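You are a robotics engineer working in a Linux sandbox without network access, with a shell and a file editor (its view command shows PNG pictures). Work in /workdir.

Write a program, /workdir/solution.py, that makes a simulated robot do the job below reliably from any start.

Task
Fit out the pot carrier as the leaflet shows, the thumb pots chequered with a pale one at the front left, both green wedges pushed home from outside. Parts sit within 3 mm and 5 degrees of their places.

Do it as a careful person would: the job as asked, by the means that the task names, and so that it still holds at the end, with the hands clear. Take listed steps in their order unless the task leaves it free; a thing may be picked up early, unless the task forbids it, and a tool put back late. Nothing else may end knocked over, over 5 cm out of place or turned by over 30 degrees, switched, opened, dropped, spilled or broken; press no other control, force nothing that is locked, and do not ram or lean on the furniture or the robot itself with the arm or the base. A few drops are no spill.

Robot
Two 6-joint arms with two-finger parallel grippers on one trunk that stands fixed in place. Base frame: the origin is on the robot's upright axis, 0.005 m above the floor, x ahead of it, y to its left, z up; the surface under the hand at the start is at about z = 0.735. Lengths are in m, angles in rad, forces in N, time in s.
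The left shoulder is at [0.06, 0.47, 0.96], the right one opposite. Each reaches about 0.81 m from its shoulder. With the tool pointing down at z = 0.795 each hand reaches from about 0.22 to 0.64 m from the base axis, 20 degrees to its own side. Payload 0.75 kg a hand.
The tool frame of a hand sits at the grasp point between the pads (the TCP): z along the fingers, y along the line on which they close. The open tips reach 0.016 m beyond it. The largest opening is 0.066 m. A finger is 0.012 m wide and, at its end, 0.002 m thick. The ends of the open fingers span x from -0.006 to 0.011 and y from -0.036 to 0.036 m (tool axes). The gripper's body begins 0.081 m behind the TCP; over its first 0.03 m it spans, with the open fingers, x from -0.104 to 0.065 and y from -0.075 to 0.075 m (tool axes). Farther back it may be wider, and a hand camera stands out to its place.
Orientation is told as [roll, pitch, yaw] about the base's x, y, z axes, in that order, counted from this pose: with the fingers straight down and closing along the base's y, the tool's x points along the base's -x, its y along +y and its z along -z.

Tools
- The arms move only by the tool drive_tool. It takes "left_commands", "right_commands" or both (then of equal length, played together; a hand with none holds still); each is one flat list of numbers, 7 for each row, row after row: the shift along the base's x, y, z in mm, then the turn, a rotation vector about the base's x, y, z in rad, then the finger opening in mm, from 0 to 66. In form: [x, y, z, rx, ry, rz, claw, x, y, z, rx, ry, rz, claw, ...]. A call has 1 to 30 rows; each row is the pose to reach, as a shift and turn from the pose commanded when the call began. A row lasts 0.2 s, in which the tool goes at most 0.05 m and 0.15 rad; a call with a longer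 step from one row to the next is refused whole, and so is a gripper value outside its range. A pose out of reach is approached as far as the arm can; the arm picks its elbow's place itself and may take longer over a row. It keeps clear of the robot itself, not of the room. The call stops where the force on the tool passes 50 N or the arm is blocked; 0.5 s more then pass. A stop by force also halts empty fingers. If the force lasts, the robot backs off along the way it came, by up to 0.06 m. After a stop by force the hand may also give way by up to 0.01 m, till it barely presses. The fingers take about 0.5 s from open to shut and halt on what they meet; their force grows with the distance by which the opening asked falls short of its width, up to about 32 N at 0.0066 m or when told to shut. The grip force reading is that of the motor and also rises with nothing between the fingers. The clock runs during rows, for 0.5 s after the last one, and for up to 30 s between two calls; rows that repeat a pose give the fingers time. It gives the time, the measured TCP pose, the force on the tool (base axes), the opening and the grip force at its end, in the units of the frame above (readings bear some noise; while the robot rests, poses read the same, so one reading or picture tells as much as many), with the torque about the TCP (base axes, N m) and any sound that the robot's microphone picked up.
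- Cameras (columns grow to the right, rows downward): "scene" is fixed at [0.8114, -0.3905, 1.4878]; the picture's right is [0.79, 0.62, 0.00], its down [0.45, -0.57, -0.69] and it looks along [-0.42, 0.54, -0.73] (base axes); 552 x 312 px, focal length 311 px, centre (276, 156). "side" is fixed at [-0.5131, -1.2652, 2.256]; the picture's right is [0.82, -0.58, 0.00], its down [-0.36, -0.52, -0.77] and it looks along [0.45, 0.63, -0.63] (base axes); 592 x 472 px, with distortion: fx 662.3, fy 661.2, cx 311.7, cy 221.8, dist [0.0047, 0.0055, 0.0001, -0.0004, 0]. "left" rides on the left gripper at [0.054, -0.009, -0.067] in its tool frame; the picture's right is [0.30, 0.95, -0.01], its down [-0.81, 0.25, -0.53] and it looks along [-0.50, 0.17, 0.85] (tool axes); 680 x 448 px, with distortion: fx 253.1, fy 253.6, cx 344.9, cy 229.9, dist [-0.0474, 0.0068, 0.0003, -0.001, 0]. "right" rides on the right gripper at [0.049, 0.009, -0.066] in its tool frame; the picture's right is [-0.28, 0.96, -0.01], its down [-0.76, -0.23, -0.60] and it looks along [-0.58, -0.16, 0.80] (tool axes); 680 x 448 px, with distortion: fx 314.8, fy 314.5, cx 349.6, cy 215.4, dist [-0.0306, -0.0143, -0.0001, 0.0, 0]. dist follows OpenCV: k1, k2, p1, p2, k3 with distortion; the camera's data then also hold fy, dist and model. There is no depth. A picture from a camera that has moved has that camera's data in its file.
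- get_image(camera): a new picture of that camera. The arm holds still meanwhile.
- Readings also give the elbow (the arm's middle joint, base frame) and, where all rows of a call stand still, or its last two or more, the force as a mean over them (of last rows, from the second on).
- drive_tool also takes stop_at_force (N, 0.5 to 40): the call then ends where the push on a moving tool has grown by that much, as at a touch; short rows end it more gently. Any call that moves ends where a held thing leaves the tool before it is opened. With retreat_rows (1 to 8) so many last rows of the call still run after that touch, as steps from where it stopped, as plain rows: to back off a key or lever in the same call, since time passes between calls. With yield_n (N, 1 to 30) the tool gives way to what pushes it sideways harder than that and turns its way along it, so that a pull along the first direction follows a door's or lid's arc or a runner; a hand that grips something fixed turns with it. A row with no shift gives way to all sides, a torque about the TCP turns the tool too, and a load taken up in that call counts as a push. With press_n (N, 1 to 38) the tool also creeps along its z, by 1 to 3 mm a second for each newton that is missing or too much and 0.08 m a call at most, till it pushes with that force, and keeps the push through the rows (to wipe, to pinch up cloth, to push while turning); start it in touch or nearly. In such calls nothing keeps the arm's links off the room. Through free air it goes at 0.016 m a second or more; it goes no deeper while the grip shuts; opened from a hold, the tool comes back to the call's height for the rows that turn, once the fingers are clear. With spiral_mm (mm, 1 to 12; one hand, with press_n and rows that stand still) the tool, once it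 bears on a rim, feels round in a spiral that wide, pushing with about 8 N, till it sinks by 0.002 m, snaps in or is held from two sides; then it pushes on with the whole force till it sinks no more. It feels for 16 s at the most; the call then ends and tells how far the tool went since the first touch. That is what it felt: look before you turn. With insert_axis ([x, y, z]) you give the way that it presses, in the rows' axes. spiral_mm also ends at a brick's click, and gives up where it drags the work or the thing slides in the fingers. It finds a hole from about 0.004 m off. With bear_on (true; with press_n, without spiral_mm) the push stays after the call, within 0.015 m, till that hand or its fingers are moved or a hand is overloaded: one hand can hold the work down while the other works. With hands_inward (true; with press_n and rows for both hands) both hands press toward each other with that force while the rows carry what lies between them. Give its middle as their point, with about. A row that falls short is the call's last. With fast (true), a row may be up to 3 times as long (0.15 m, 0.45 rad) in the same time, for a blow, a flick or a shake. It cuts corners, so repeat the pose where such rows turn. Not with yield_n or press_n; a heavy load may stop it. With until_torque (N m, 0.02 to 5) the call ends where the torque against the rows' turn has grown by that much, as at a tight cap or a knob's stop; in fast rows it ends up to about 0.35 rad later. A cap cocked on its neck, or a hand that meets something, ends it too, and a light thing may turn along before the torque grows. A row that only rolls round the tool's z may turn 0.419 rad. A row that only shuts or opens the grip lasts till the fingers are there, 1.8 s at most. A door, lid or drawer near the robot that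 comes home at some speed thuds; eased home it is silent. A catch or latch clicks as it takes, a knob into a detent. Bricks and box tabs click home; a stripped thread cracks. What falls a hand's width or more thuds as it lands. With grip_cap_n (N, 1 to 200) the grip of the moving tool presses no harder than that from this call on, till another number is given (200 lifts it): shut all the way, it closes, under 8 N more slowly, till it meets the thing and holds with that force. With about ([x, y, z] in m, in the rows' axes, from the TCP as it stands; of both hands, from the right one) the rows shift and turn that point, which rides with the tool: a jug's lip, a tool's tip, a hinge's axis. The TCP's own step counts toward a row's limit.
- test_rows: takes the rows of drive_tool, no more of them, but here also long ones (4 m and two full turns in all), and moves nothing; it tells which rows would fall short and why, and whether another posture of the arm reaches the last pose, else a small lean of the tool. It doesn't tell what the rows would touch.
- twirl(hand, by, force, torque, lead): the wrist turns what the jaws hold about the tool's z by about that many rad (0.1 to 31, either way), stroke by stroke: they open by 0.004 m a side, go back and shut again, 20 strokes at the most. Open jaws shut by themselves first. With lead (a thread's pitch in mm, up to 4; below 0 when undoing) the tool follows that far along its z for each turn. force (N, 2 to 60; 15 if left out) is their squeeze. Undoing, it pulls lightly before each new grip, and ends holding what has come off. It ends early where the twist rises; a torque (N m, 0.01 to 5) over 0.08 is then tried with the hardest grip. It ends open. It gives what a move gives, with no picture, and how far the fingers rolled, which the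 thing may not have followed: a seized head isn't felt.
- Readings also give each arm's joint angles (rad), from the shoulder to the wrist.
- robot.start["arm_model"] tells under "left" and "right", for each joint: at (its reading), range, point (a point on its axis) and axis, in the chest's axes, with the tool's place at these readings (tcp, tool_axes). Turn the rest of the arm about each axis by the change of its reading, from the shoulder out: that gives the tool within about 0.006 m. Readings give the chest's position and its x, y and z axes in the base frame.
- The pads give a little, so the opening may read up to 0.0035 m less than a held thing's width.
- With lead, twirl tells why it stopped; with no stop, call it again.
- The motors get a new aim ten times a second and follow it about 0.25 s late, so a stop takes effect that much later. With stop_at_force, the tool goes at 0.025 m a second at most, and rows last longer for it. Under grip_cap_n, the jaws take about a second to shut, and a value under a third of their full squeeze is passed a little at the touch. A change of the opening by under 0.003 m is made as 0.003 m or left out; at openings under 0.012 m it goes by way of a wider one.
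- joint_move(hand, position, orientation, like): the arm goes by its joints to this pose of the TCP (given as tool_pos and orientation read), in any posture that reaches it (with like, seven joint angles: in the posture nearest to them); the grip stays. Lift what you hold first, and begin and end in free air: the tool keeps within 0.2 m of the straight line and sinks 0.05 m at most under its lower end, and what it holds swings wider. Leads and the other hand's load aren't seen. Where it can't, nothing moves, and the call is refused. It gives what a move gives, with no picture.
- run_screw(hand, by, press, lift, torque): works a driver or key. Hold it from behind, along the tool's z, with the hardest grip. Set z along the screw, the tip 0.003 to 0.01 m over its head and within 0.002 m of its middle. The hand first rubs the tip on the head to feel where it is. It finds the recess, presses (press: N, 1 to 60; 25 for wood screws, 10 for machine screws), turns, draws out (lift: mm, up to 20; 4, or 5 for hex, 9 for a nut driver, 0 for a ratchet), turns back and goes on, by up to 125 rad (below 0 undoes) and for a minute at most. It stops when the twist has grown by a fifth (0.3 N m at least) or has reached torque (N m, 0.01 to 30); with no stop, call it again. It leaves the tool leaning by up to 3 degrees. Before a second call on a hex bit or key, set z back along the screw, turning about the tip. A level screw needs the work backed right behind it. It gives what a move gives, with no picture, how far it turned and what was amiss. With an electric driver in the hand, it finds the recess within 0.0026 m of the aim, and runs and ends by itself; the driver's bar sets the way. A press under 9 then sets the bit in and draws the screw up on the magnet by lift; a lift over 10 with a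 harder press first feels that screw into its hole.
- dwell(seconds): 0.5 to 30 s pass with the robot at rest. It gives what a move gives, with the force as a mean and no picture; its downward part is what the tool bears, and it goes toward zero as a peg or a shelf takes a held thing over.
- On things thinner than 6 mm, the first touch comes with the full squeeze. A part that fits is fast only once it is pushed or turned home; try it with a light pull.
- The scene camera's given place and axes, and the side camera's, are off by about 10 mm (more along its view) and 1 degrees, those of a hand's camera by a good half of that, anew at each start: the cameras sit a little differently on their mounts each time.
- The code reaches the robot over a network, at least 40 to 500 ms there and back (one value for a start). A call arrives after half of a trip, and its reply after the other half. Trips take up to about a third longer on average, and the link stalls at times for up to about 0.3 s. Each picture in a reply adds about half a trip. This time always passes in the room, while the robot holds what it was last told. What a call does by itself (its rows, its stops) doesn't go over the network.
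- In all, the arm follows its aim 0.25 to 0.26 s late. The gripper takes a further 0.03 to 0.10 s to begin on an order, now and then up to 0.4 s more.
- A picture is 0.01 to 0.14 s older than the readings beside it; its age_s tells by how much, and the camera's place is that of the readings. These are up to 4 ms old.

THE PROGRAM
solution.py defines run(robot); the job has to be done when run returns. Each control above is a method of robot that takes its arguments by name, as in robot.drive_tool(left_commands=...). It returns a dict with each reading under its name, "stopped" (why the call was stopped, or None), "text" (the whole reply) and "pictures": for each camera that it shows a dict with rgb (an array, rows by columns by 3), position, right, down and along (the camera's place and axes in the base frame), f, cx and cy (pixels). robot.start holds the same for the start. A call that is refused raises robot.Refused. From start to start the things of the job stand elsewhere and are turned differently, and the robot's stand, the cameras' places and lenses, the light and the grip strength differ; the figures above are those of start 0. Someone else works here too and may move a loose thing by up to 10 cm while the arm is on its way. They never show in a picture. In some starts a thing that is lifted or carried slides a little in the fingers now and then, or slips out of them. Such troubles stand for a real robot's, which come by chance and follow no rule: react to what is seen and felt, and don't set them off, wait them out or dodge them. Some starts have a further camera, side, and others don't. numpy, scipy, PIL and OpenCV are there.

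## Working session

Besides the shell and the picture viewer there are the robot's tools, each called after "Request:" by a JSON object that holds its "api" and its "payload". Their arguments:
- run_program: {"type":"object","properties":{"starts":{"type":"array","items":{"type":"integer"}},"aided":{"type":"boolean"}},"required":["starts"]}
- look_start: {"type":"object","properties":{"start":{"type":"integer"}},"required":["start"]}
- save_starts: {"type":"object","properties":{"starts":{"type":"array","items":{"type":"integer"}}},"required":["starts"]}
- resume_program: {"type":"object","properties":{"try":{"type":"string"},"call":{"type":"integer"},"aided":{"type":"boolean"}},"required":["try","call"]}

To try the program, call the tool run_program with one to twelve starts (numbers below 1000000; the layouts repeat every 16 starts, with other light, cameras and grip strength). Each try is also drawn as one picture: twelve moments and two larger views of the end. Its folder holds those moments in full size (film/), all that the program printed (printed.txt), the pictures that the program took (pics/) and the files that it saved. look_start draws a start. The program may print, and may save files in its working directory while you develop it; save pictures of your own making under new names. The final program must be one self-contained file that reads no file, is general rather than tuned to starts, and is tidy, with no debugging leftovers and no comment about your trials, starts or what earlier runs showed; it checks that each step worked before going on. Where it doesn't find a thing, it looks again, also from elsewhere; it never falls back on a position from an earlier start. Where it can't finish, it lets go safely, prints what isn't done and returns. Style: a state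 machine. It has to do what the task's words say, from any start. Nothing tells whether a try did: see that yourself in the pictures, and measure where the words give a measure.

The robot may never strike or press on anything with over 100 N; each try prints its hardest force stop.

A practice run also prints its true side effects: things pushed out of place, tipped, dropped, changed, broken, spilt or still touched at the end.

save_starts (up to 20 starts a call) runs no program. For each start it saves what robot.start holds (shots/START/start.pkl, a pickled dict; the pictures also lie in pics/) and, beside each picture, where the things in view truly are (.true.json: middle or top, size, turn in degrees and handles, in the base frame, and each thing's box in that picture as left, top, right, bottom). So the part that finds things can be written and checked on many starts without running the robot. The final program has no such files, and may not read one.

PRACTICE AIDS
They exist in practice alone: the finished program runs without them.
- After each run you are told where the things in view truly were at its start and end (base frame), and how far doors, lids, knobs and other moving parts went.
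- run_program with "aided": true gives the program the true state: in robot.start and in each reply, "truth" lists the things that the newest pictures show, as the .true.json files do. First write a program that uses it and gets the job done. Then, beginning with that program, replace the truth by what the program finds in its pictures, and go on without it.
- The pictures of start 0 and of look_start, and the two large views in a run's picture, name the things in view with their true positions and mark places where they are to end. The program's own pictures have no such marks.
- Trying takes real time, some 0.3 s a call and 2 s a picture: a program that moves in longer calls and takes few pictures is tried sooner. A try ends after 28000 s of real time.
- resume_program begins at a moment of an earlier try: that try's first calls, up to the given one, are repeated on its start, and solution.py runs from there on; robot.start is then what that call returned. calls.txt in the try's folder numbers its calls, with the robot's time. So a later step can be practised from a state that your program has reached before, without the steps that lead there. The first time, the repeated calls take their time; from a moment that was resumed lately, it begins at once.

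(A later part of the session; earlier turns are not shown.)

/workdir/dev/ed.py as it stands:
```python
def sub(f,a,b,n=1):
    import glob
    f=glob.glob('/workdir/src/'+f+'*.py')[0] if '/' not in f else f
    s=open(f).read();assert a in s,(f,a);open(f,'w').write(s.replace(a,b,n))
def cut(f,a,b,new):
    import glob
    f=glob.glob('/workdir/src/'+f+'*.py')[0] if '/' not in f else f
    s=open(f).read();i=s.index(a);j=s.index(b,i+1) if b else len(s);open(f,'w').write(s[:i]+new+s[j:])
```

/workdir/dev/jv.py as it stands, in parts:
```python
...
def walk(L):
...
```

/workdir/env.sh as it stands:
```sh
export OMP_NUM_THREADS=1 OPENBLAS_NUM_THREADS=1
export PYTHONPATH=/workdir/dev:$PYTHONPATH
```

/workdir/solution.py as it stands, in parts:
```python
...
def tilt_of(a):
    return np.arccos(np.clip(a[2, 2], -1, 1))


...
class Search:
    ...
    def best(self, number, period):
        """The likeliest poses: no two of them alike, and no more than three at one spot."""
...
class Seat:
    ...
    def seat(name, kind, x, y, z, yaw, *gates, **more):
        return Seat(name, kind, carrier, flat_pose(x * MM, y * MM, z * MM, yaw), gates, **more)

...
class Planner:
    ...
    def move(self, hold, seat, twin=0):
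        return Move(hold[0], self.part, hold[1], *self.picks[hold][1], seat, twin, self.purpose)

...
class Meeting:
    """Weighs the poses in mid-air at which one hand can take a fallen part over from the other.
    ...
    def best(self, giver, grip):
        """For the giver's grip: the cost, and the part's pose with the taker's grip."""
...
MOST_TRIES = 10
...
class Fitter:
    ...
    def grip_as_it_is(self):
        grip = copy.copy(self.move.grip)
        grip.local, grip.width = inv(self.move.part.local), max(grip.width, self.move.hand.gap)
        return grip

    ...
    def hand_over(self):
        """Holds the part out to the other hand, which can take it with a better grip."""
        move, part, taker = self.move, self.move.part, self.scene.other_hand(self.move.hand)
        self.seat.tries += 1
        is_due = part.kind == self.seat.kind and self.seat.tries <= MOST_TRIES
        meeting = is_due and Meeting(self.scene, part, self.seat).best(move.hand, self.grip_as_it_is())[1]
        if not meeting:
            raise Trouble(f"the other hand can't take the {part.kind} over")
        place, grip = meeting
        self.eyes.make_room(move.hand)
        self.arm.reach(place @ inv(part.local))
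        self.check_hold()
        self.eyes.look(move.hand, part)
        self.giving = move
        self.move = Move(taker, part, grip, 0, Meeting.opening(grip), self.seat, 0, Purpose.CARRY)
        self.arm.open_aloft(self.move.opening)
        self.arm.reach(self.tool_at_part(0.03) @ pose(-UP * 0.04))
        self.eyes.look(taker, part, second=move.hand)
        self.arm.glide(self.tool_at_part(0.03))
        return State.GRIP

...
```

```bash
cd /workdir && sed -n 1,40p src/a_geom.py; cat src/f_arms.py; cat dev/build.py
```

```text
"""Fits out the pot carrier: dividers, sign, thumb pots, handle and wedges.

Every part has a solid model. The hand cameras fit the edges of these models to
their pictures, which tells where the parts are and where the hands truly are.
A state machine takes the leaflet's steps in order and checks each by sight.
Lengths are in m, except in the drawings of the parts, which are in mm.
"""
import contextlib
import copy
import enum
import functools
import itertools

import cv2
import numpy as np
from scipy import ndimage
from scipy.optimize import least_squares
from scipy.spatial import ConvexHull
from scipy.spatial.transform import Rotation

MM = 0.001
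DEG = np.pi / 180
HANDS = ("left", "right")
X_AXIS, Y_AXIS, UP = np.eye(3)


# ---------------------------------------------------------------- geometry

def rot_x(a):
    c, s = np.cos(a), np.sin(a)
    return np.array([[1.0, 0, 0], [0, c, -s], [0, s, c]])


def rot_y(a):
    c, s = np.cos(a), np.sin(a)
    return np.array([[c, 0, s], [0, 1.0, 0], [-s, 0, c]])


def rot_z(a):
    c, s = np.cos(a), np.sin(a)


# ---------------------------------------------------------------- moving the arms

OPEN = 0.066
OVER_ALL = 0.18
SWING = np.array([0.007, 0, 0.008, 0.008, 0, 0.012])
MOST_LAG = np.array([0.04, 0.075, 0.13, 0.2, 0.14, 0.2])


class Trouble(Exception):
    """A step didn't work out."""


class Arm:
    """Drives one hand. Poses are true ones, unless they are called readings or aims."""

    def __init__(self, robot, scene, hand):
        self.robot, self.scene, self.hand, self.chain = robot, scene, hand, hand.chain
        self.aim, self.claw, self.lag, self.fell_short = hand.read, OPEN, np.zeros(6), False
        self.rest = pose(self.chain.shoulder * (1, 0.85, 1) + (0.24, 0, 0.08), DOWN)

    def send(self, aims, **options):
        """Plays the aims row by row; False if the arm was stopped."""
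        while aims:
            aims = self.rows_through(aims)
            batch, aims = aims[:30], aims[30:]
            rows = [[*(aim[:3, 3] - self.aim[:3, 3]) / MM,
                     *rot_log(aim[:3, :3] @ self.aim[:3, :3].T), self.claw / MM] for aim in batch]
            options[self.hand.name + "_commands"] = np.ravel(rows).tolist()
            reply = self.robot.drive_tool(**options)
            for name, hand in self.scene.hands.items():
                hand.gap = reply[name + "_finger_gap"]
                self.scene.set_reading(hand, read_pose(reply, name))
            self.fell_short = reply["stopped"] or "out of reach" in reply["text"]
            self.aim = self.hand.read if self.fell_short else batch[-1]
            if reply["stopped"]:
                return False
        return True

    def rows_through(self, aims):
        """The aims, with more put between them where a step is too long for one row."""
        rows = []
        for a, b in zip([self.aim] + aims, aims):
            way = offset(a, b)
            count = int(max(np.linalg.norm(way[:3]) / 0.048, np.linalg.norm(way[3:]) / 0.145)) + 1
            rows += [between(a, b, (k + 1) / count) for k in range(count)]
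        return rows

    def play(self, q):
        """How far each joint's aim must lead it before friction lets it move."""
        reach = np.hypot(*(self.chain.tool(q)[:2, 3] - self.chain.shoulder[:2]))
        return np.array([2.3, 1 + 27 * reach, 4, 1.2, 2, 2]) / 1000

    def aim_for(self, q, push):
        return self.chain.drawn_in(self.chain.tool(q + self.lag + self.play(q) * push), 0.603)

    def learn_lag(self, wanted, gain):
        if not self.fell_short:
            self.lag = np.clip(self.lag + gain * (wanted - self.hand.q), -MOST_LAG, MOST_LAG)

    def follow(self, readings, touching=False, **options):
        """Goes through the readings, with each joint's aim led by its play and its lag."""
        path = np.array([self.hand.q] + [self.chain.joints(r) for r in readings])
        steps = np.diff(path, axis=0)
        pushes = np.clip(np.r_[steps[:1], steps] / 0.002, -1, 1)
        aims = [self.aim_for(q, push) for q, push in zip(path, pushes)]
        if not self.send(aims, **options):
            return False
        if not touching:
            self.learn_lag(path[-1], 0.8 if np.abs(steps).sum() > 0.3 else 0.4)
        return True

    def glide(self, goal, step=0.012, **options):
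        """Goes straight to a pose."""
        return self.follow(self.line(self.hand.place, goal, step) or [self.hand.read], **options)

    def hop(self, goal, way):
        """Backs off along a way and comes onto a pose, each joint from the same side as ever.

        Friction then leaves much the same error each time, which the lag makes up for. Joints that
        a descent would leave at rest are swung.
        """
        hand, shares, swung = self.hand, np.array([1, 1, 1, 1, 1, 0.77, 0.54, 0.23, 0]), way[2] > 0.5
        back = way * 0.013 if swung else way * 0.01 + UP * 0.002
        path = np.array([self.chain.joints(hand.reading_for(shifted(goal, back * share)))
                         for share in shares])
        push = np.clip((path[-1] - path[0]) / 0.002, -1, 1) * ((0, 1, 1, 0, 1, 0) if swung else 1)
        path[2:] += np.outer(shares[2:], SWING * swung)
        self.send_all([self.aim_for(q, push if k > 3 else -push) for k, q in enumerate(path)])
        miss = np.linalg.norm((goal - hand.place)[:3, 3])
        self.learn_lag(path[-1], np.interp(miss / MM, (1.5, 4), (0.35, 0.9)))

    def dip(self, depth, way):
        """Goes straight on after a hop; a swung waist is eased so that friction holds it."""
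        arm = self.hand.read[:3, 3] - self.chain.shoulder
        ease = np.cross(UP, arm) * 0.6 * self.play(self.hand.q)[0] * way[2]
        self.send_all([shifted(self.aim, ease - way * depth * share) for share in (0.6, 1)])

    def send_all(self, aims):
        if not self.send(aims):
            raise Trouble(f"the {self.hand.name} arm was stopped")

    def shapes(self, tool):
        held = self.scene.held_by(self.hand)
        load = [self.scene.shape(held, tool @ held.local)] if held else []
        return self.chain.shapes(tool, max(self.hand.gap, self.claw)) + load

    def _way_to(self, goal):
        """Readings along the lowest way that is free: up, across by the joints, and down."""
        scene, hand, chain = self.scene, self.hand, self.chain
        things, arm = scene.shapes([scene.held_by(hand)]), scene.other_hand(hand).shapes()
        ends = [hand.place, goal]

        def room(tool):
            shapes = self.shapes(tool)
            return min(room_for(scene, shapes, things, 0.03), clearance(shapes, arm, 0.045) / 1.5)

        def wanted(tool):
            ways = [np.linalg.norm((tool - end)[:2, 3]) + 0.1 * np.linalg.norm(offset(tool, end)[3:])
                    for end in ends]
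            return min(0.03, *(0.7 * r + 0.3 * way for r, way in zip(rooms, ways)))

        rooms = [room(end) for end in ends]
        far = np.linalg.norm((goal - hand.place)[:2, 3]) > 0.07
        least = max(self.above(end)[2, 3] for end in ends) if far else min(goal[2, 3], hand.place[2, 3])
        pulls = [(self.rest - end)[:3, 3] * (0.4, 0.4, 0) for end in ends]
        heights = least + np.array([0, 0.03, 0.06, 0.11, 0.17, 0.24])
        for care, drawn, height in itertools.product((1, 0.5), np.ndindex(2, 2), heights):
            tops = [shifted(end, UP * max(0, height - end[2, 3]) + pull * share)
                    for end, pull, share in zip(ends, pulls, drawn)]
            a, b = (chain.joints(chain.within_reach(hand.reading_for(top), 0.595)) for top in tops)
            count = int(np.abs((b - a) * (2, 2, 2, 1, 1, 1)).max() / 0.12) + 1
            way = (self.line(ends[0], tops[0], 0.03)
                   + [chain.tool(q) for q in np.linspace(a, b, count + 1)[1:]]
                   + self.line(tops[1], ends[1], 0.03))
            if all(room(tool) >= care * wanted(tool) - 0.002 for tool in map(hand.true_pose, way)):
                return way
        return None

    def line(self, start, goal, step):
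        way = offset(start, goal)
        count = int(np.ceil((np.linalg.norm(way[:3]) + 0.15 * np.linalg.norm(way[3:])) / step - 1e-6))
        return [self.chain.within_reach(self.hand.reading_for(between(start, goal, (k + 1) / count)))
                for k in range(count)]

    def travel(self, goal):
        """Goes through free air; False if no way is free."""
        way = self._way_to(goal)
        if way and not self.follow(way):
            raise Trouble(f"the {self.hand.name} arm was stopped on its way")
        return way is not None

    def reach(self, goal):
        if not self.travel(goal):
            raise Trouble(f"the {self.hand.name} arm has no free way")

    def above(self, tool):
        """The pose over this one at which the hand and its load are higher than any part."""
        lowest = min(shape.corners()[:, 2].min() for shape in self.shapes(tool))
        lift = max(0, self.scene.table_z + OVER_ALL - lowest)
        return self.chain.within_reach(shifted(tool, UP * lift), 0.585)

    def rise(self):
        top = self.above(self.hand.place)
        if top[2, 3] > self.hand.place[2, 3] + 0.015:
            self.glide(top, 0.03)

    def go_above(self, goal):
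        self.reach(self.above(goal))

    def park(self):
        if np.linalg.norm(offset(self.hand.place, self.rest)) > 0.1:
            self.reach(self.rest)

    def open_aloft(self, opening):
        """Has the fingers go to this opening during the next move, once they are in free air."""
        if opening > self.claw:
            self.rise()
        self.claw = opening

    def set_claw(self, opening):
        self.claw = opening
        self.send([self.aim] * 4)

    def snap(self):
        name = self.hand.name
        return self.scene.take_in(self.hand, self.robot.get_image(camera=name)["pictures"][name])
import glob,sys
def source(extra=()):
    return ''.join(open(f).read() for f in sorted(glob.glob('/workdir/src/*.py'))+list(extra))
if __name__=='__main__':
    open('/workdir/dev/lib.py','w').write(source())
    if len(sys.argv)>1: open('/workdir/solution.py','w').write(source([a for a in sys.argv[1:] if a!='final']))
```

```bash
cd /workdir && cat src/g_plan.py
```

```text
# ---------------------------------------------------------------- seats, grips and plans

class Seat:
    """Where a part is to be set down: its pose on a parent, and the way in.

    The part comes from the direction `way`. Its gates are the distances from home, in mm of the
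    drawings, at which it has to enter a narrow opening.
    """

    def __init__(self, name, kind, parent, home, gates=(), way=UP, pale=None):
        self.name, self.kind, self.parent, self.home = name, kind, parent, home
        self.gates, self.own_way, self.pale = np.array(gates) * MM, np.array(way, float), pale
        self.entry = max(self.gates, default=(RIM - FLOOR) * MM * (parent.kind == "carrier"))
        self.tight = len(gates) > 0
        self.part, self.tries = None, 0

    @property
    def way(self):
        return self.parent.place[:3, :3] @ self.own_way

    def places(self, scale):
        """All the poses in which the part looks as it should."""
        homes = [self.home @ twin for twin in twins(self.kind)]
        return [self.parent.place @ pose(home[:3, 3] * scale, home[:3, :3]) for home in homes]

    def twin_of(self, place):
        return np.argmax([np.trace((inv(home) @ place)[:3, :3]) for home in self.places(1)])

    def nearest(self, place, scale):
        return self.places(scale)[self.twin_of(place)]


@functools.lru_cache(None)
def twins(kind):
    """The turns that leave a part as it looks."""
    rolled = pose(UP * SOLIDS[kind].high[2], rot_x(np.pi))
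    others = {"wedge": [rolled], "handle": [HALF_TURN, rolled, HALF_TURN @ rolled]}
    return [np.eye(4)] + others.get(kind, [HALF_TURN])


def leaflet_steps(carrier):
    """The carrier's seats in the leaflet's order."""
    def seat(name, kind, x, y, z, yaw, *gates, **more):
        return Seat(name, kind, carrier, flat_pose(x * MM, y * MM, z * MM, yaw), gates, **more)

    seats = [seat("long divider", "long divider", 0, 0, FLOOR, 0, RIM - FLOOR)]
    for name, x in (("middle", 0), ("left", -PITCH), ("right", PITCH)):
        seats.append(seat(name + " short divider", "short divider", x, 0, FLOOR, np.pi / 2,
                          RIM - FLOOR, NOTCH))
    seats.append(seat("sign", "sign", 0, SIGN_SLOT, FLOOR, 0, RIM - FLOOR))
    for pale, column in itertools.product((True, False), range(4)):
        front = (column % 2 == 0) == pale
        name = f"{'pale' if pale else 'dark'} pot {column + 1} at the {'front' if front else 'back'}"
        seats.append(seat(name, "pot", (column - 1.5) * PITCH, PITCH / (-2 if front else 2), FLOOR,
                          0, pale=pale))
    seats.append(seat("handle", "handle", 0, 0, SHOULDER_TOP, 0, TENON_TOP - 1 - SHOULDER_TOP))
    for name, side in (("left", -1), ("right", 1)):
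        seats.append(seat(name + " wedge", "wedge", side * (POST_OUT + WEDGE_NECK), 0,
                          SHOULDER_TOP + HANDLE_THICK, np.pi * (side > 0), 27.1, way=(side, 0, 0)))
    return seats


PINCH = np.array([TIP_MIDDLE, 0, TIP - 4]) * MM
AT_PINCH = pose(PINCH)


class Purpose(enum.Enum):
    CARRY = enum.auto()
    TOW = enum.auto()
    HAND_OVER = enum.auto()


class Grip:
    """A way to hold a part. The finger ends reach down to `foot` and close along `across`."""

    def __init__(self, foot, across, up, tilt, width, cost):
        self.width, self.cost = width, cost + (tilt / (50 * DEG)) ** 2
        self.point = foot + up * (4 * np.cos(tilt) + 5.3 * abs(np.sin(tilt))) * MM
        along = rot_exp(across * tilt) @ -up
        rot = np.array([np.cross(across, along), across, along]).T
        self.local = pose(self.point - rot @ PINCH, rot)

    def tool(self, place, slack):
        """The tool's pose where the closing fingers have yet to turn the part by the slack."""
        point, across = apply(place, self.point), place[:3, :3] @ self.local[:3, 1]
        axis = unit(np.cross(UP, across)) if self.width < 0.01 else UP
        return pose(point, rot_exp(axis * slack)) @ pose(-point) @ place @ self.local


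def carrying_sites(kind):
    """Where a part can be held: foot, closing line, width and cost."""
    return {
        "long divider": [((x, 0, 15), Y_AXIS, 7.8, (x / 45) ** 2)
                         for x in (-80, -42, -20, 20, 42, 80)],
        "short divider": [((x, 0, z), Y_AXIS, 7.8, (x / 45) ** 2 + (z - 15) / 2)
                          for x in (-42, -26, 0, 26, 42) for z in (15, 21.5)],
        "sign": [((x, 0, SIGN_HIGH - 17.5), Y_AXIS, 3.9, (x / 20) ** 2) for x in (-14, 0, 14)],
        "pot": [((0, 0, POT_RIM - depth), across, width - depth / 6, (20 - depth) / 6)
                for across, width in ((X_AXIS, 43), (Y_AXIS, 44)) for depth in (12, 20)],
        "handle": [((x, 0, 2.5), Y_AXIS, 33.8, (x / 22) ** 2) for x in (-40, -18, 0, 18, 40)],
        "wedge": [((-16, 0, 2.8), Y_AXIS, 19.6, 0)],
    }[kind]


def towing_sites(kind):
    if kind == "handle":
        return [((x, 0, 2.5), Y_AXIS, 33.8, 0) for x in (-157, -115, 115, 157)]
    return [((x, 0, TENON_TOP - 13), *how) for x in (-134.4, 134.4)
            for how in ((Y_AXIS, 20, 0), (X_AXIS, 10, 3))]


def fallen_sites(kind, up):
    if kind == "pot":
        return [(UP * 17 - up * 3, across, 35, 0) for across in (X_AXIS, Y_AXIS) if not across @ up]
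    half_long, half_thick, high = SOLIDS[kind].high / MM
    spots = {"sign": (12, 22), "short divider": (22, 36, 50), "long divider": (20, 42, 84)}[kind]
    sites = [((x * side, 0, high / 2), UP, high, (x / 45) ** 2) for x in spots for side in (1, -1)]
    if kind == "sign":
        sites += [((0, 0, z), X_AXIS, 2 * half_long, 2) for z in (8, 20, 32, 46)]
    return [(foot - up * depth * half_thick, across, width, cost + 4 * (0.5 - depth))
            for foot, across, width, cost in sites for depth in (0.5, 0.1)]


def has_fallen(part):
    return part.kind in TOPPLED and part.place[2, 2] < np.cos(45 * DEG)


def grips_at(sites, up, scale):
    return [Grip(np.array(foot) * MM * scale, across * flip, up, tilt * DEG, width * MM * scale, cost)
            for foot, across, width, cost in sites
            for flip in (1, -1) for tilt in (-55, 55, *range(-60, 61, 10))]


def grips_for(part, scale, purpose):
    kind, up = part.kind, UP
    if purpose is Purpose.HAND_OVER:
        up = max((X_AXIS, -X_AXIS, Y_AXIS, -Y_AXIS, -UP) if kind == "pot" else (Y_AXIS, -Y_AXIS),
                 key=lambda side: side @ part.place[2, :3])
        sites = fallen_sites(kind, up)
    else:
        sites = towing_sites(kind) if purpose is Purpose.TOW else carrying_sites(kind)
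    grips = grips_at(sites, up, scale)
    for grip in grips if kind == "wedge" else ():
        lean_over_tenon = max(0, 0.1 - grip.local[0, 2])
        grip.cost += (lean_over_tenon / 0.4) ** 2
    underside = min(part.solid.corners @ up)
    return [grip for grip in grips if min(apply(grip.local, PALM.corners) @ up) > underside + 0.009]


class Move:
    """One hand takes a part with a grip and sets it into a seat, tows it there or hands it on."""

    def __init__(self, hand, part, grip, slack, opening, seat, twin, purpose):
        self.hand, self.part, self.grip, self.slack = hand, part, grip, slack
        self.opening, self.seat, self.twin, self.purpose = opening, seat, twin, purpose
        self.start, self.hold = part.place, grip.local @ AT_PINCH
        self.troubles, self.drifts = 0, []

    def shapes(self, scene):
        """The room that the move takes at both of its ends."""
        place, chain = self.seat.places(scene.scale)[self.twin], self.hand.chain
        return (chain.shapes(self.grip.tool(self.start, self.slack), self.opening)
                + chain.shapes(place @ self.grip.local, self.opening)
                + [scene.shape(self.part, place)])


def rise_of(tool):
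    """The steepest way up that stays in the plane between the fingers."""
    return unit(UP - tool[:3, 1] * tool[2, 1])


def table_seat(scene, kind, place):
    local = inv(scene.table.place) @ place
    return Seat("table", kind, scene.table, pose(local[:3, 3] / scene.scale, local[:3, :3]))


def strain_along(hand, tools, way, spare=0.0):
    moved = tools.copy()
    moved[..., :3, 3] += way
    return np.maximum(hand.chain.strain(tools, spare), hand.chain.strain(moved, spare))


LET_GO, RACK, WITHIN_HANDLE = 0.011, 0.018, 0.028
NO_PLAN = (np.inf, None)


class Planner:
    """Weighs the ways to move one part by the arm's posture and by the room that the hand has.

    A hold is a hand with a grip. Movable bodies may be in the way, at a price.
    """

    def __init__(self, scene, part, movable=(), purpose=Purpose.CARRY):
        self.scene, self.part, self.movable, self.purpose = scene, part, movable, purpose
        self.others = scene.shapes([part, *movable])
        self.holds = list(itertools.product(scene.hands.values(),
                                            grips_for(part, scene.scale, purpose)))
        loose = scene.shape(part).corners()[:, 2].min() < scene.table_z + 2.3 * MM
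        self.slacks = (0, -10, 10, -20, 20, -28, 28, -36, 36) if loose else (0, -7, 7)
        if purpose is not Purpose.CARRY or part.kind == "handle":
            self.slacks = (0,)
        self.spare = 0.003 * isinstance(part.parent, Hand)

    def in_the_way(self, shapes):
        return [body for body in self.movable
                if clearance(shapes, [self.scene.shape(body)], 0.008) < 0.008]

    def crowding(self, hand, tool, gap, place):
        scene, spare, own = self.scene, self.spare, [self.scene.shape(self.part, place)]
        shapes = hand.chain.shapes(tool, gap)
        body = room_for(scene, shapes[2:], self.others + own, 0.025)
        if body + spare < 0.005 or (not spare and clearance(shapes[:2], own, 0.003) < 0.003):
            return np.inf
        fingers = clearance(shapes[:2], self.others, 0.007)
        corners = np.concatenate([shape.corners() for shape in shapes[:2]]) - UP * scene.table_z
        if min(fingers - 0.0005, corners[:, 2].min()) + spare < 0:
            return np.inf
        on_rack = corners[:, 2] < np.minimum(RACK, scene.ground.height[scene.ground.cells(corners)])
        return (((0.025 - body) / 0.01) ** 2 + ((0.007 - fingers) / 0.004) ** 2
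                + 30 * scene.ground.risk(shapes[2], scene.table_z) + 0.25 * on_rack.sum()
                + 7 * len(self.in_the_way(shapes + own)))

    def pick(self, hand, grip):
        """The cost of taking the part where it is, with the best slack and opening."""
        options, place = [], self.part.place
        on_handle = self.part.kind == "wedge" and self.part.parent.kind == "carrier"
        widest = WITHIN_HANDLE if on_handle else OPEN
        for slack in np.array(self.slacks) * DEG:
            cost = strain_along(hand, grip.tool(place, slack), UP * 0.01) + abs(slack) / (6 * DEG)
            cost += (slack / (14 * DEG)) ** 2 * (self.part.kind == "pot")
            options += [(cost + extra, (slack, min(widest, grip.width + 2 * margin * MM)))
                        for margin, extra in ((13, 0), (9, 0.2), (5.5, 0.8), (3.8, 2.5))]
        return cheapest(options, lambda o: self.crowding(hand, grip.tool(place, o[0]), o[1], place))

    def put(self, hand, grip, seat):
        """The cost of setting the part into a seat, and which way round that is best done."""
        places = seat.places(self.scene.scale)
        costs = strain_along(hand, places @ grip.local, seat.way * (seat.entry + 0.012), self.spare)
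        return cheapest(zip(costs, itertools.count()), lambda k: self.crowding(
            hand, places[k] @ grip.local, grip.width + LET_GO, places[k]))

    def distrust(self, hand, grip):
        """A cost for holds like those with which this part has given trouble."""
        ways = [offset(failed.local, grip.local) / np.repeat((0.015, 0.3), 3)
                for its_hand, failed in self.part.failed_holds if its_hand is hand]
        return sum(3 * np.exp(-way @ way) for way in ways)

    def picks(self):
        """Cost, slack and opening for each hold that can take the part where it is."""
        found = {hold: self.pick(*hold) for hold in self.holds}
        return {hold: (cost + hold[1].cost + self.distrust(*hold), how)
                for hold, (cost, how) in found.items() if how}

    def move(self, hold, seat, twin=0):
        return Move(hold[0], self.part, hold[1], *self.picks[hold][1], seat, twin, self.purpose)

    def direct(self, seat):
        """The cost of the best single move into the seat, and that move."""
        put = functools.lru_cache(None)(lambda hold: self.put(*hold, seat))
        options = [(cost, hold) for hold, (cost, _) in self.picks.items()]
        cost, hold = cheapest(options, lambda hold: 1.5 * put(hold)[0])
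        return (cost, self.move(hold, seat, put(hold)[1])) if hold else NO_PLAN

    def free_places(self):
        """Poses at which the part may stand on bare table."""
        scene, ground = self.scene, self.scene.ground
        room = ground.room(self.others)
        places = np.array([flat_pose(x, y, scene.table_z, yaw)
                           for x, y in ground.spots[::2, ::2][room[::2, ::2] > 0.025]
                           for yaw in np.arange(0, 2 * np.pi, np.pi / 8)]).reshape(-1, 4, 4)
        outline = self.part.solid.outline[::3] * scene.scale
        spare = room[ground.cells(outline @ places[:, :2, :3].transpose(0, 2, 1)
                                  + places[:, None, :2, 3])].min(1)
        return places[spare > 0.012], (0.02 / spare[spare > 0.012]) ** 2

    def best_stop(self, *stages, keep_off=()):
        """The best pose on the table for a hold of each stage: cost, pose and the first hold.

        A stage gives the cost so far for each of its holds.
        """
        places, bounds = self.free_places()
        apart = np.linalg.norm(places - self.part.place, axis=1)
        bounds += 2 * apart[:, 3]
        if not self.spare:
            bounds[(apart[:, 3] < 0.015) & (apart[:, 0] < 0.25)] = np.inf
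        tables = []
        for costs in stages:
            holds = sorted(costs, key=costs.get)[:20]
            table = np.array([costs[hand, grip] + strain_along(hand, places @ grip.local, UP * 0.03)
                              for hand, grip in holds]).reshape(len(holds), len(places))
            bounds += table.min(0, initial=np.inf)
            tables.append((holds, table))

        def chosen(k):
            for holds, table in tables:
                options = [(table[h, k] - table[:, k].min(), holds[h])
                           for h in np.argsort(table[:, k])[:3]]
                yield cheapest(options, lambda hold: self.crowding(
                    hold[0], places[k] @ hold[1].local, min(OPEN, hold[1].width + 0.02), places[k]))

        def further_cost(k):
            if clearance([self.scene.shape(self.part, places[k])], keep_off, 0.04) < 0.04:
                return np.inf
            return sum(cost for cost, _ in chosen(k))

        cost, k = cheapest([(bounds[k], k) for k in np.argsort(bounds)[:1500]], further_cost)
        if k is None:
            return np.inf, None, None
        return cost, table_seat(self.scene, self.part.kind, places[k]), next(chosen(k))[1]

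    def onto_table(self, *later_stages, keep_off=()):
        firsts = {hold: cost for hold, (cost, _) in self.picks.items()}
        cost, stop, hold = self.best_stop(firsts, *later_stages, keep_off=keep_off)
        return (cost + 2.5, self.move(hold, stop)) if stop else NO_PLAN

    def puts(self, seat):
        return {hold: 1.5 * self.put(*hold, seat)[0] + hold[1].cost for hold in self.holds}

    def by_way_of_table(self, seat):
        """The cost of the best pair of moves with a stop on the table, and the first of them."""
        return self.onto_table(self.puts(seat)) if self.picks else NO_PLAN


def best_of(plans):
    return min(plans, key=lambda plan: plan[0], default=NO_PLAN)


class Meeting:
    """Weighs the poses in mid-air at which one hand can take a fallen part over from the other.

    A taker that can't seat the part stands it on the table. The sign can't stand, so it is then
    taken by its side and handed back.
    """

    def __init__(self, scene, part, seat):
        self.scene, self.part, self.planner = scene, part, Planner(scene, part)
        self.takes = self.planner.puts(seat)
        if part.kind == "sign":
            sideways = grips_at([((13, 0, 14), Y_AXIS, 3.9, 0)], X_AXIS, scene.scale)
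            stopgaps = list(itertools.product(scene.hands.values(), sideways))
            detour = 2 + min(self.takes.values())
        else:
            stopgaps, detour = self.planner.holds, 8
        for hold in stopgaps:
            self.takes[hold] = min(self.takes.get(hold, np.inf), detour + hold[1].cost)
        random = np.random.default_rng(len(part.failed_holds))
        turns = Rotation.from_quat(random.normal(size=(40000, 4))).as_matrix()
        self.places = np.array([
            pose(random.uniform((0.3, -0.2, 0.17), (0.55, 0.2, 0.35)) + UP * scene.table_z, turn)
            for turn in turns[turns[:, 2, 2] > 0.5]])

    @staticmethod
    def opening(grip):
        return min(OPEN, grip.width + 0.02)

    def best(self, giver, grip):
        """For the giver's grip: the cost, and the part's pose with the taker's grip."""
        scene, taker = self.scene, self.scene.other_hand(giver)
        strains = giver.chain.strain(self.places @ grip.local)
        places, strains, options = self.places[strains < 6], strains[strains < 6], []
        for (hand, taking), cost in self.takes.items():
            if hand is taker:
                costs = cost + strains + strain_along(taker, places @ taking.local, UP * 0.03)
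                options += [(costs[k], (places[k], taking)) for k in np.argsort(costs)[:3]]

        def crowding(option):
            place, taking = option
            tool, load = place @ taking.local, [scene.shape(self.part, place)]
            gives = giver.chain.shapes(place @ grip.local, grip.width + LET_GO)
            takes = [shape for height in (0, 0.03) for shape in taker.chain.shapes(
                shifted(tool, rise_of(tool) * height), self.opening(taking))]
            apart = min(clearance(gives, takes, 0.015), clearance(load, takes[2:4], 0.015),
                        room_for(scene, gives + takes + load, self.planner.others, 0.045) / 3)
            return ((0.015 - apart) / 0.005) ** 2 if apart > 0.004 else np.inf

        return cheapest(options, crowding)


def plan_handover(scene, part, seat, movable):
    """The cost of picking a fallen part up and handing it over, and the move that picks it up."""
    planner, meeting = Planner(scene, part, movable, Purpose.HAND_OVER), Meeting(scene, part, seat)
    options = sorted(planner.picks, key=lambda hold: planner.picks[hold][0])[:16]
    cost, hold = cheapest([(planner.picks[hold][0], hold) for hold in options],
                          lambda hold: meeting.best(*hold)[0] / 2)
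    return (cost, planner.move(hold, seat)) if hold else NO_PLAN


def plan_transfer(scene, parts, seat, movable=()):
    if has_fallen(parts[0]):
        return plan_handover(scene, parts[0], seat, movable)
    planners = [Planner(scene, part, movable) for part in parts]
    best = best_of(planner.direct(seat) for planner in planners)
    if best[0] > 7:
        easiest = min(planners, key=lambda planner: best_of(planner.picks.values())[0])
        best = best_of([best, easiest.by_way_of_table(seat)])
    return best


def plan_clearing(scene, parts, seat):
    """A move that takes a pot out of the way of one of these parts."""
    movable = [pot for pot in scene.of_kind("pot") if pot.parent is scene.table and pot not in parts]
    cost, wanted = plan_transfer(scene, parts, seat, movable) if movable else NO_PLAN
    if wanted is None:
        return NO_PLAN
    room = wanted.shapes(scene)
    more, move = best_of(Planner(scene, pot).onto_table(keep_off=room)
                         for pot in Planner(scene, wanted.part, movable).in_the_way(room))
    return cost + max(0, more - 7), move


def plan_tows(scene, part, places):
    """For each pose, the cost and the move of a tow as far toward it as the way is free."""
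    planner, here = Planner(scene, part, purpose=Purpose.TOW), scene.shape(part)
    others = [scene.shape(body) for body in scene.bodies if part not in (body, body.parent)]
    bare = (scene.ground.room([]) > 0.012) | scene.ground.under(here)
    least = [clearance([here], [other], 0.008) - 0.001 for other in others]

    def is_free(place):
        shape = scene.shape(part, place)
        return bare[scene.ground.under(shape)].all() and all(
            clearance([shape], [other], room) >= room for other, room in zip(others, least))

    for goal in places:
        free = list(itertools.takewhile(is_free, (between(part.place, goal, k / 8)
                                                  for k in range(1, 9))))
        cost, hold = best_of((cost + hand.chain.strain(free[-1] @ grip.local), (hand, grip))
                             for (hand, grip), (cost, _) in planner.picks.items() if free)
        if cost < np.inf:
            place, way, (hand, grip) = free[-1], offset(part.place, free[-1]), hold
            cost += planner.crowding(hand, place @ grip.local, grip.width + LET_GO, place)
            far = (np.hypot(*way[:2]) / 0.04) ** 2 + (way[5] / (15 * DEG)) ** 2
            yield (cost + (4 + far if part.kind == "carrier" else 2 + far / 5),
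                   planner.move(hold, table_seat(scene, part.kind, place)))


def plan_towing(scene, parts, seat):
    """A tow of the carrier or the handle that brings the seat within reach or frees the part."""
    here, part = seat.parent.place, parts[0]
    options = list(plan_tows(scene, seat.parent, [
        shifted(here, (x, y, 0)) @ flat_pose(0, 0, 0, turn * DEG)
        for x in (0.03, 0, -0.03, -0.06, -0.1) for y in (-0.06, -0.03, 0, 0.03, 0.06, 0.1)
        for turn in range(-20, 21, 10) if x or y or turn]))
    for handle in scene.of_kind("handle"):
        apart = clearance([scene.shape(handle)], [scene.shape(part)], 0.05)
        if handle.parent is scene.table and apart < 0.05:
            options += plan_tows(scene, handle, [
                handle.place @ flat_pose(along, aside, 0, turn * DEG) for turn in (-7, 0, 7)
                for along in (-0.08, 0, 0.08) for aside in (-0.04, -0.02, 0, 0.02, 0.04)])

    def after(option, rest_of_cost):
        cost, move = option
        with scene.supposing(move.part, move.seat.places(scene.scale)[0]):
            return cost + rest_of_cost(), move

    def roughly():
        picker = Planner(scene, part, (), Purpose.HAND_OVER if has_fallen(part) else Purpose.CARRY)
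        putter = Planner(scene, part)
        for planner in (picker, putter):
            planner.holds, planner.slacks = planner.holds[::2], (0,)
        return min(best_of(picker.picks.values())[0], 20) + min(putter.puts(seat).values())

    likeliest = sorted(options, key=lambda option: after(option, roughly)[0])[:4]
    return best_of(after(option, lambda: plan_transfer(scene, parts, seat)[0]) for option in likeliest)


def plan_move(scene, parts, seat):
    """The cost of bringing one of these parts to the seat, and the next move toward that."""
    best = NO_PLAN
    for fallen, plan in itertools.product((False, True), (plan_transfer, plan_clearing, plan_towing)):
        alike = [part for part in parts if has_fallen(part) == fallen]
        if alike and best[0] > 12:
            best = best_of([best, plan(scene, alike, seat)])
    return best
```

```bash
cd /workdir && . env.sh && python3 dev/build.py final && (python3 -m pyflakes solution.py 2>&1 | head); awk 'length>105' solution.py | wc -l; grep -n "#" solution.py | grep -v -- "-----" | head -20; grep -n "open(\|print(\|truth" solution.py; python3 - <<'E'
import re,ast
src=open('/workdir/solution.py').read();t=ast.parse(src)
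names=[n.name for n in ast.walk(t) if isinstance(n,(ast.FunctionDef,ast.ClassDef))]+[x.id for n in t.body if isinstance(n,ast.Assign) for x in ast.walk(n.targets[0]) if isinstance(x,ast.Name)]+[n.attr for n in ast.walk(t) if isinstance(n,ast.Attribute) and isinstance(n.ctx,ast.Store)]
print([n for n in set(names) if len(re.findall(r'\b'+n+r'\b',src))<2])
E
```

```text
python3.13: No module named pyflakes
1
335:SIGN = np.array(box(-29.9, 29.9, -1.6, 1.6, 0.35, SIGN_HIGH))  # as its rounded edges make it look
1151:        on_table = self.scene.ground.in_the_open(spots, 0.025 + self.breadth / 2)
1389:    def in_the_open(self, spots, margin):
2357:            print("Not done:", ", ".join(undone) or "everything, as the carrier wasn't found")
2359:            print("The pot carrier is fitted out.")
2362:        print(f"{state.value}: {trouble}")
2593:            print(f"There is no way left to fit the {seat.name}.")
2611:            print("A part is nowhere to be seen.")
['tilt_of']
```

```bash
cd /workdir && . env.sh && grep -n -A4 "^def tilt_of" src/*.py; awk 'length>105' solution.py; grep -n "least_squares\|ndimage\|ConvexHull" solution.py | cut -c1-80 | head -12
```

```text
src/a_geom.py:102:def tilt_of(a):
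src/a_geom.py-103-    return np.arccos(np.clip(a[2, 2], -1, 1))
src/a_geom.py-104-
src/a_geom.py-105-
src/a_geom.py-106-def wrap(angle, period=2 * np.pi):
        meeting = is_due and Meeting(self.scene, part, self.seat).best(move.hand, self.grip_as_it_is())[1]
16:from scipy import ndimage
17:from scipy.optimize import least_squares
18:from scipy.spatial import ConvexHull
147:        for plane in ConvexHull(corners).equations:
1391:        near = ndimage.distance_transform_edt(~self.seen_past) * self.CELL 
1392:        return (near & ndimage.binary_dilation(self.table_top()))[self.cell
1414:        return ndimage.distance_transform_edt(free) * self.CELL
1418:        under = ndimage.binary_dilation(self.under(shape), iterations=2)
```

```bash
cd /workdir && . env.sh && grep -c least_squares solution.py && python3 - <<'E'
import sys; sys.path.insert(0,'dev')
from ed import *
sub('a_','''def tilt_of(a):
    return np.arccos(np.clip(a[2, 2], -1, 1))


''','')
sub('a_','from scipy.optimize import least_squares\n','')
sub('i_','''        is_due = part.kind == self.seat.kind and self.seat.tries <= MOST_TRIES
        meeting = is_due and Meeting(self.scene, part, self.seat).best(move.hand, self.grip_as_it_is())[1]
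        if not meeting:
''','''        meeting = None
        if part.kind == self.seat.kind and self.seat.tries <= MOST_TRIES:
            meeting = Meeting(self.scene, part, self.seat).best(move.hand, self.grip_as_it_is())[1]
        if meeting is None:
''')
E
python3 dev/build.py final && python3 -c "import solution" && md5sum solution.py; rm -rf runs/02[5-8]_start*/pics
```

```text
1
e8ab0f19537e69968228bb3f798819ba  solution.py
```

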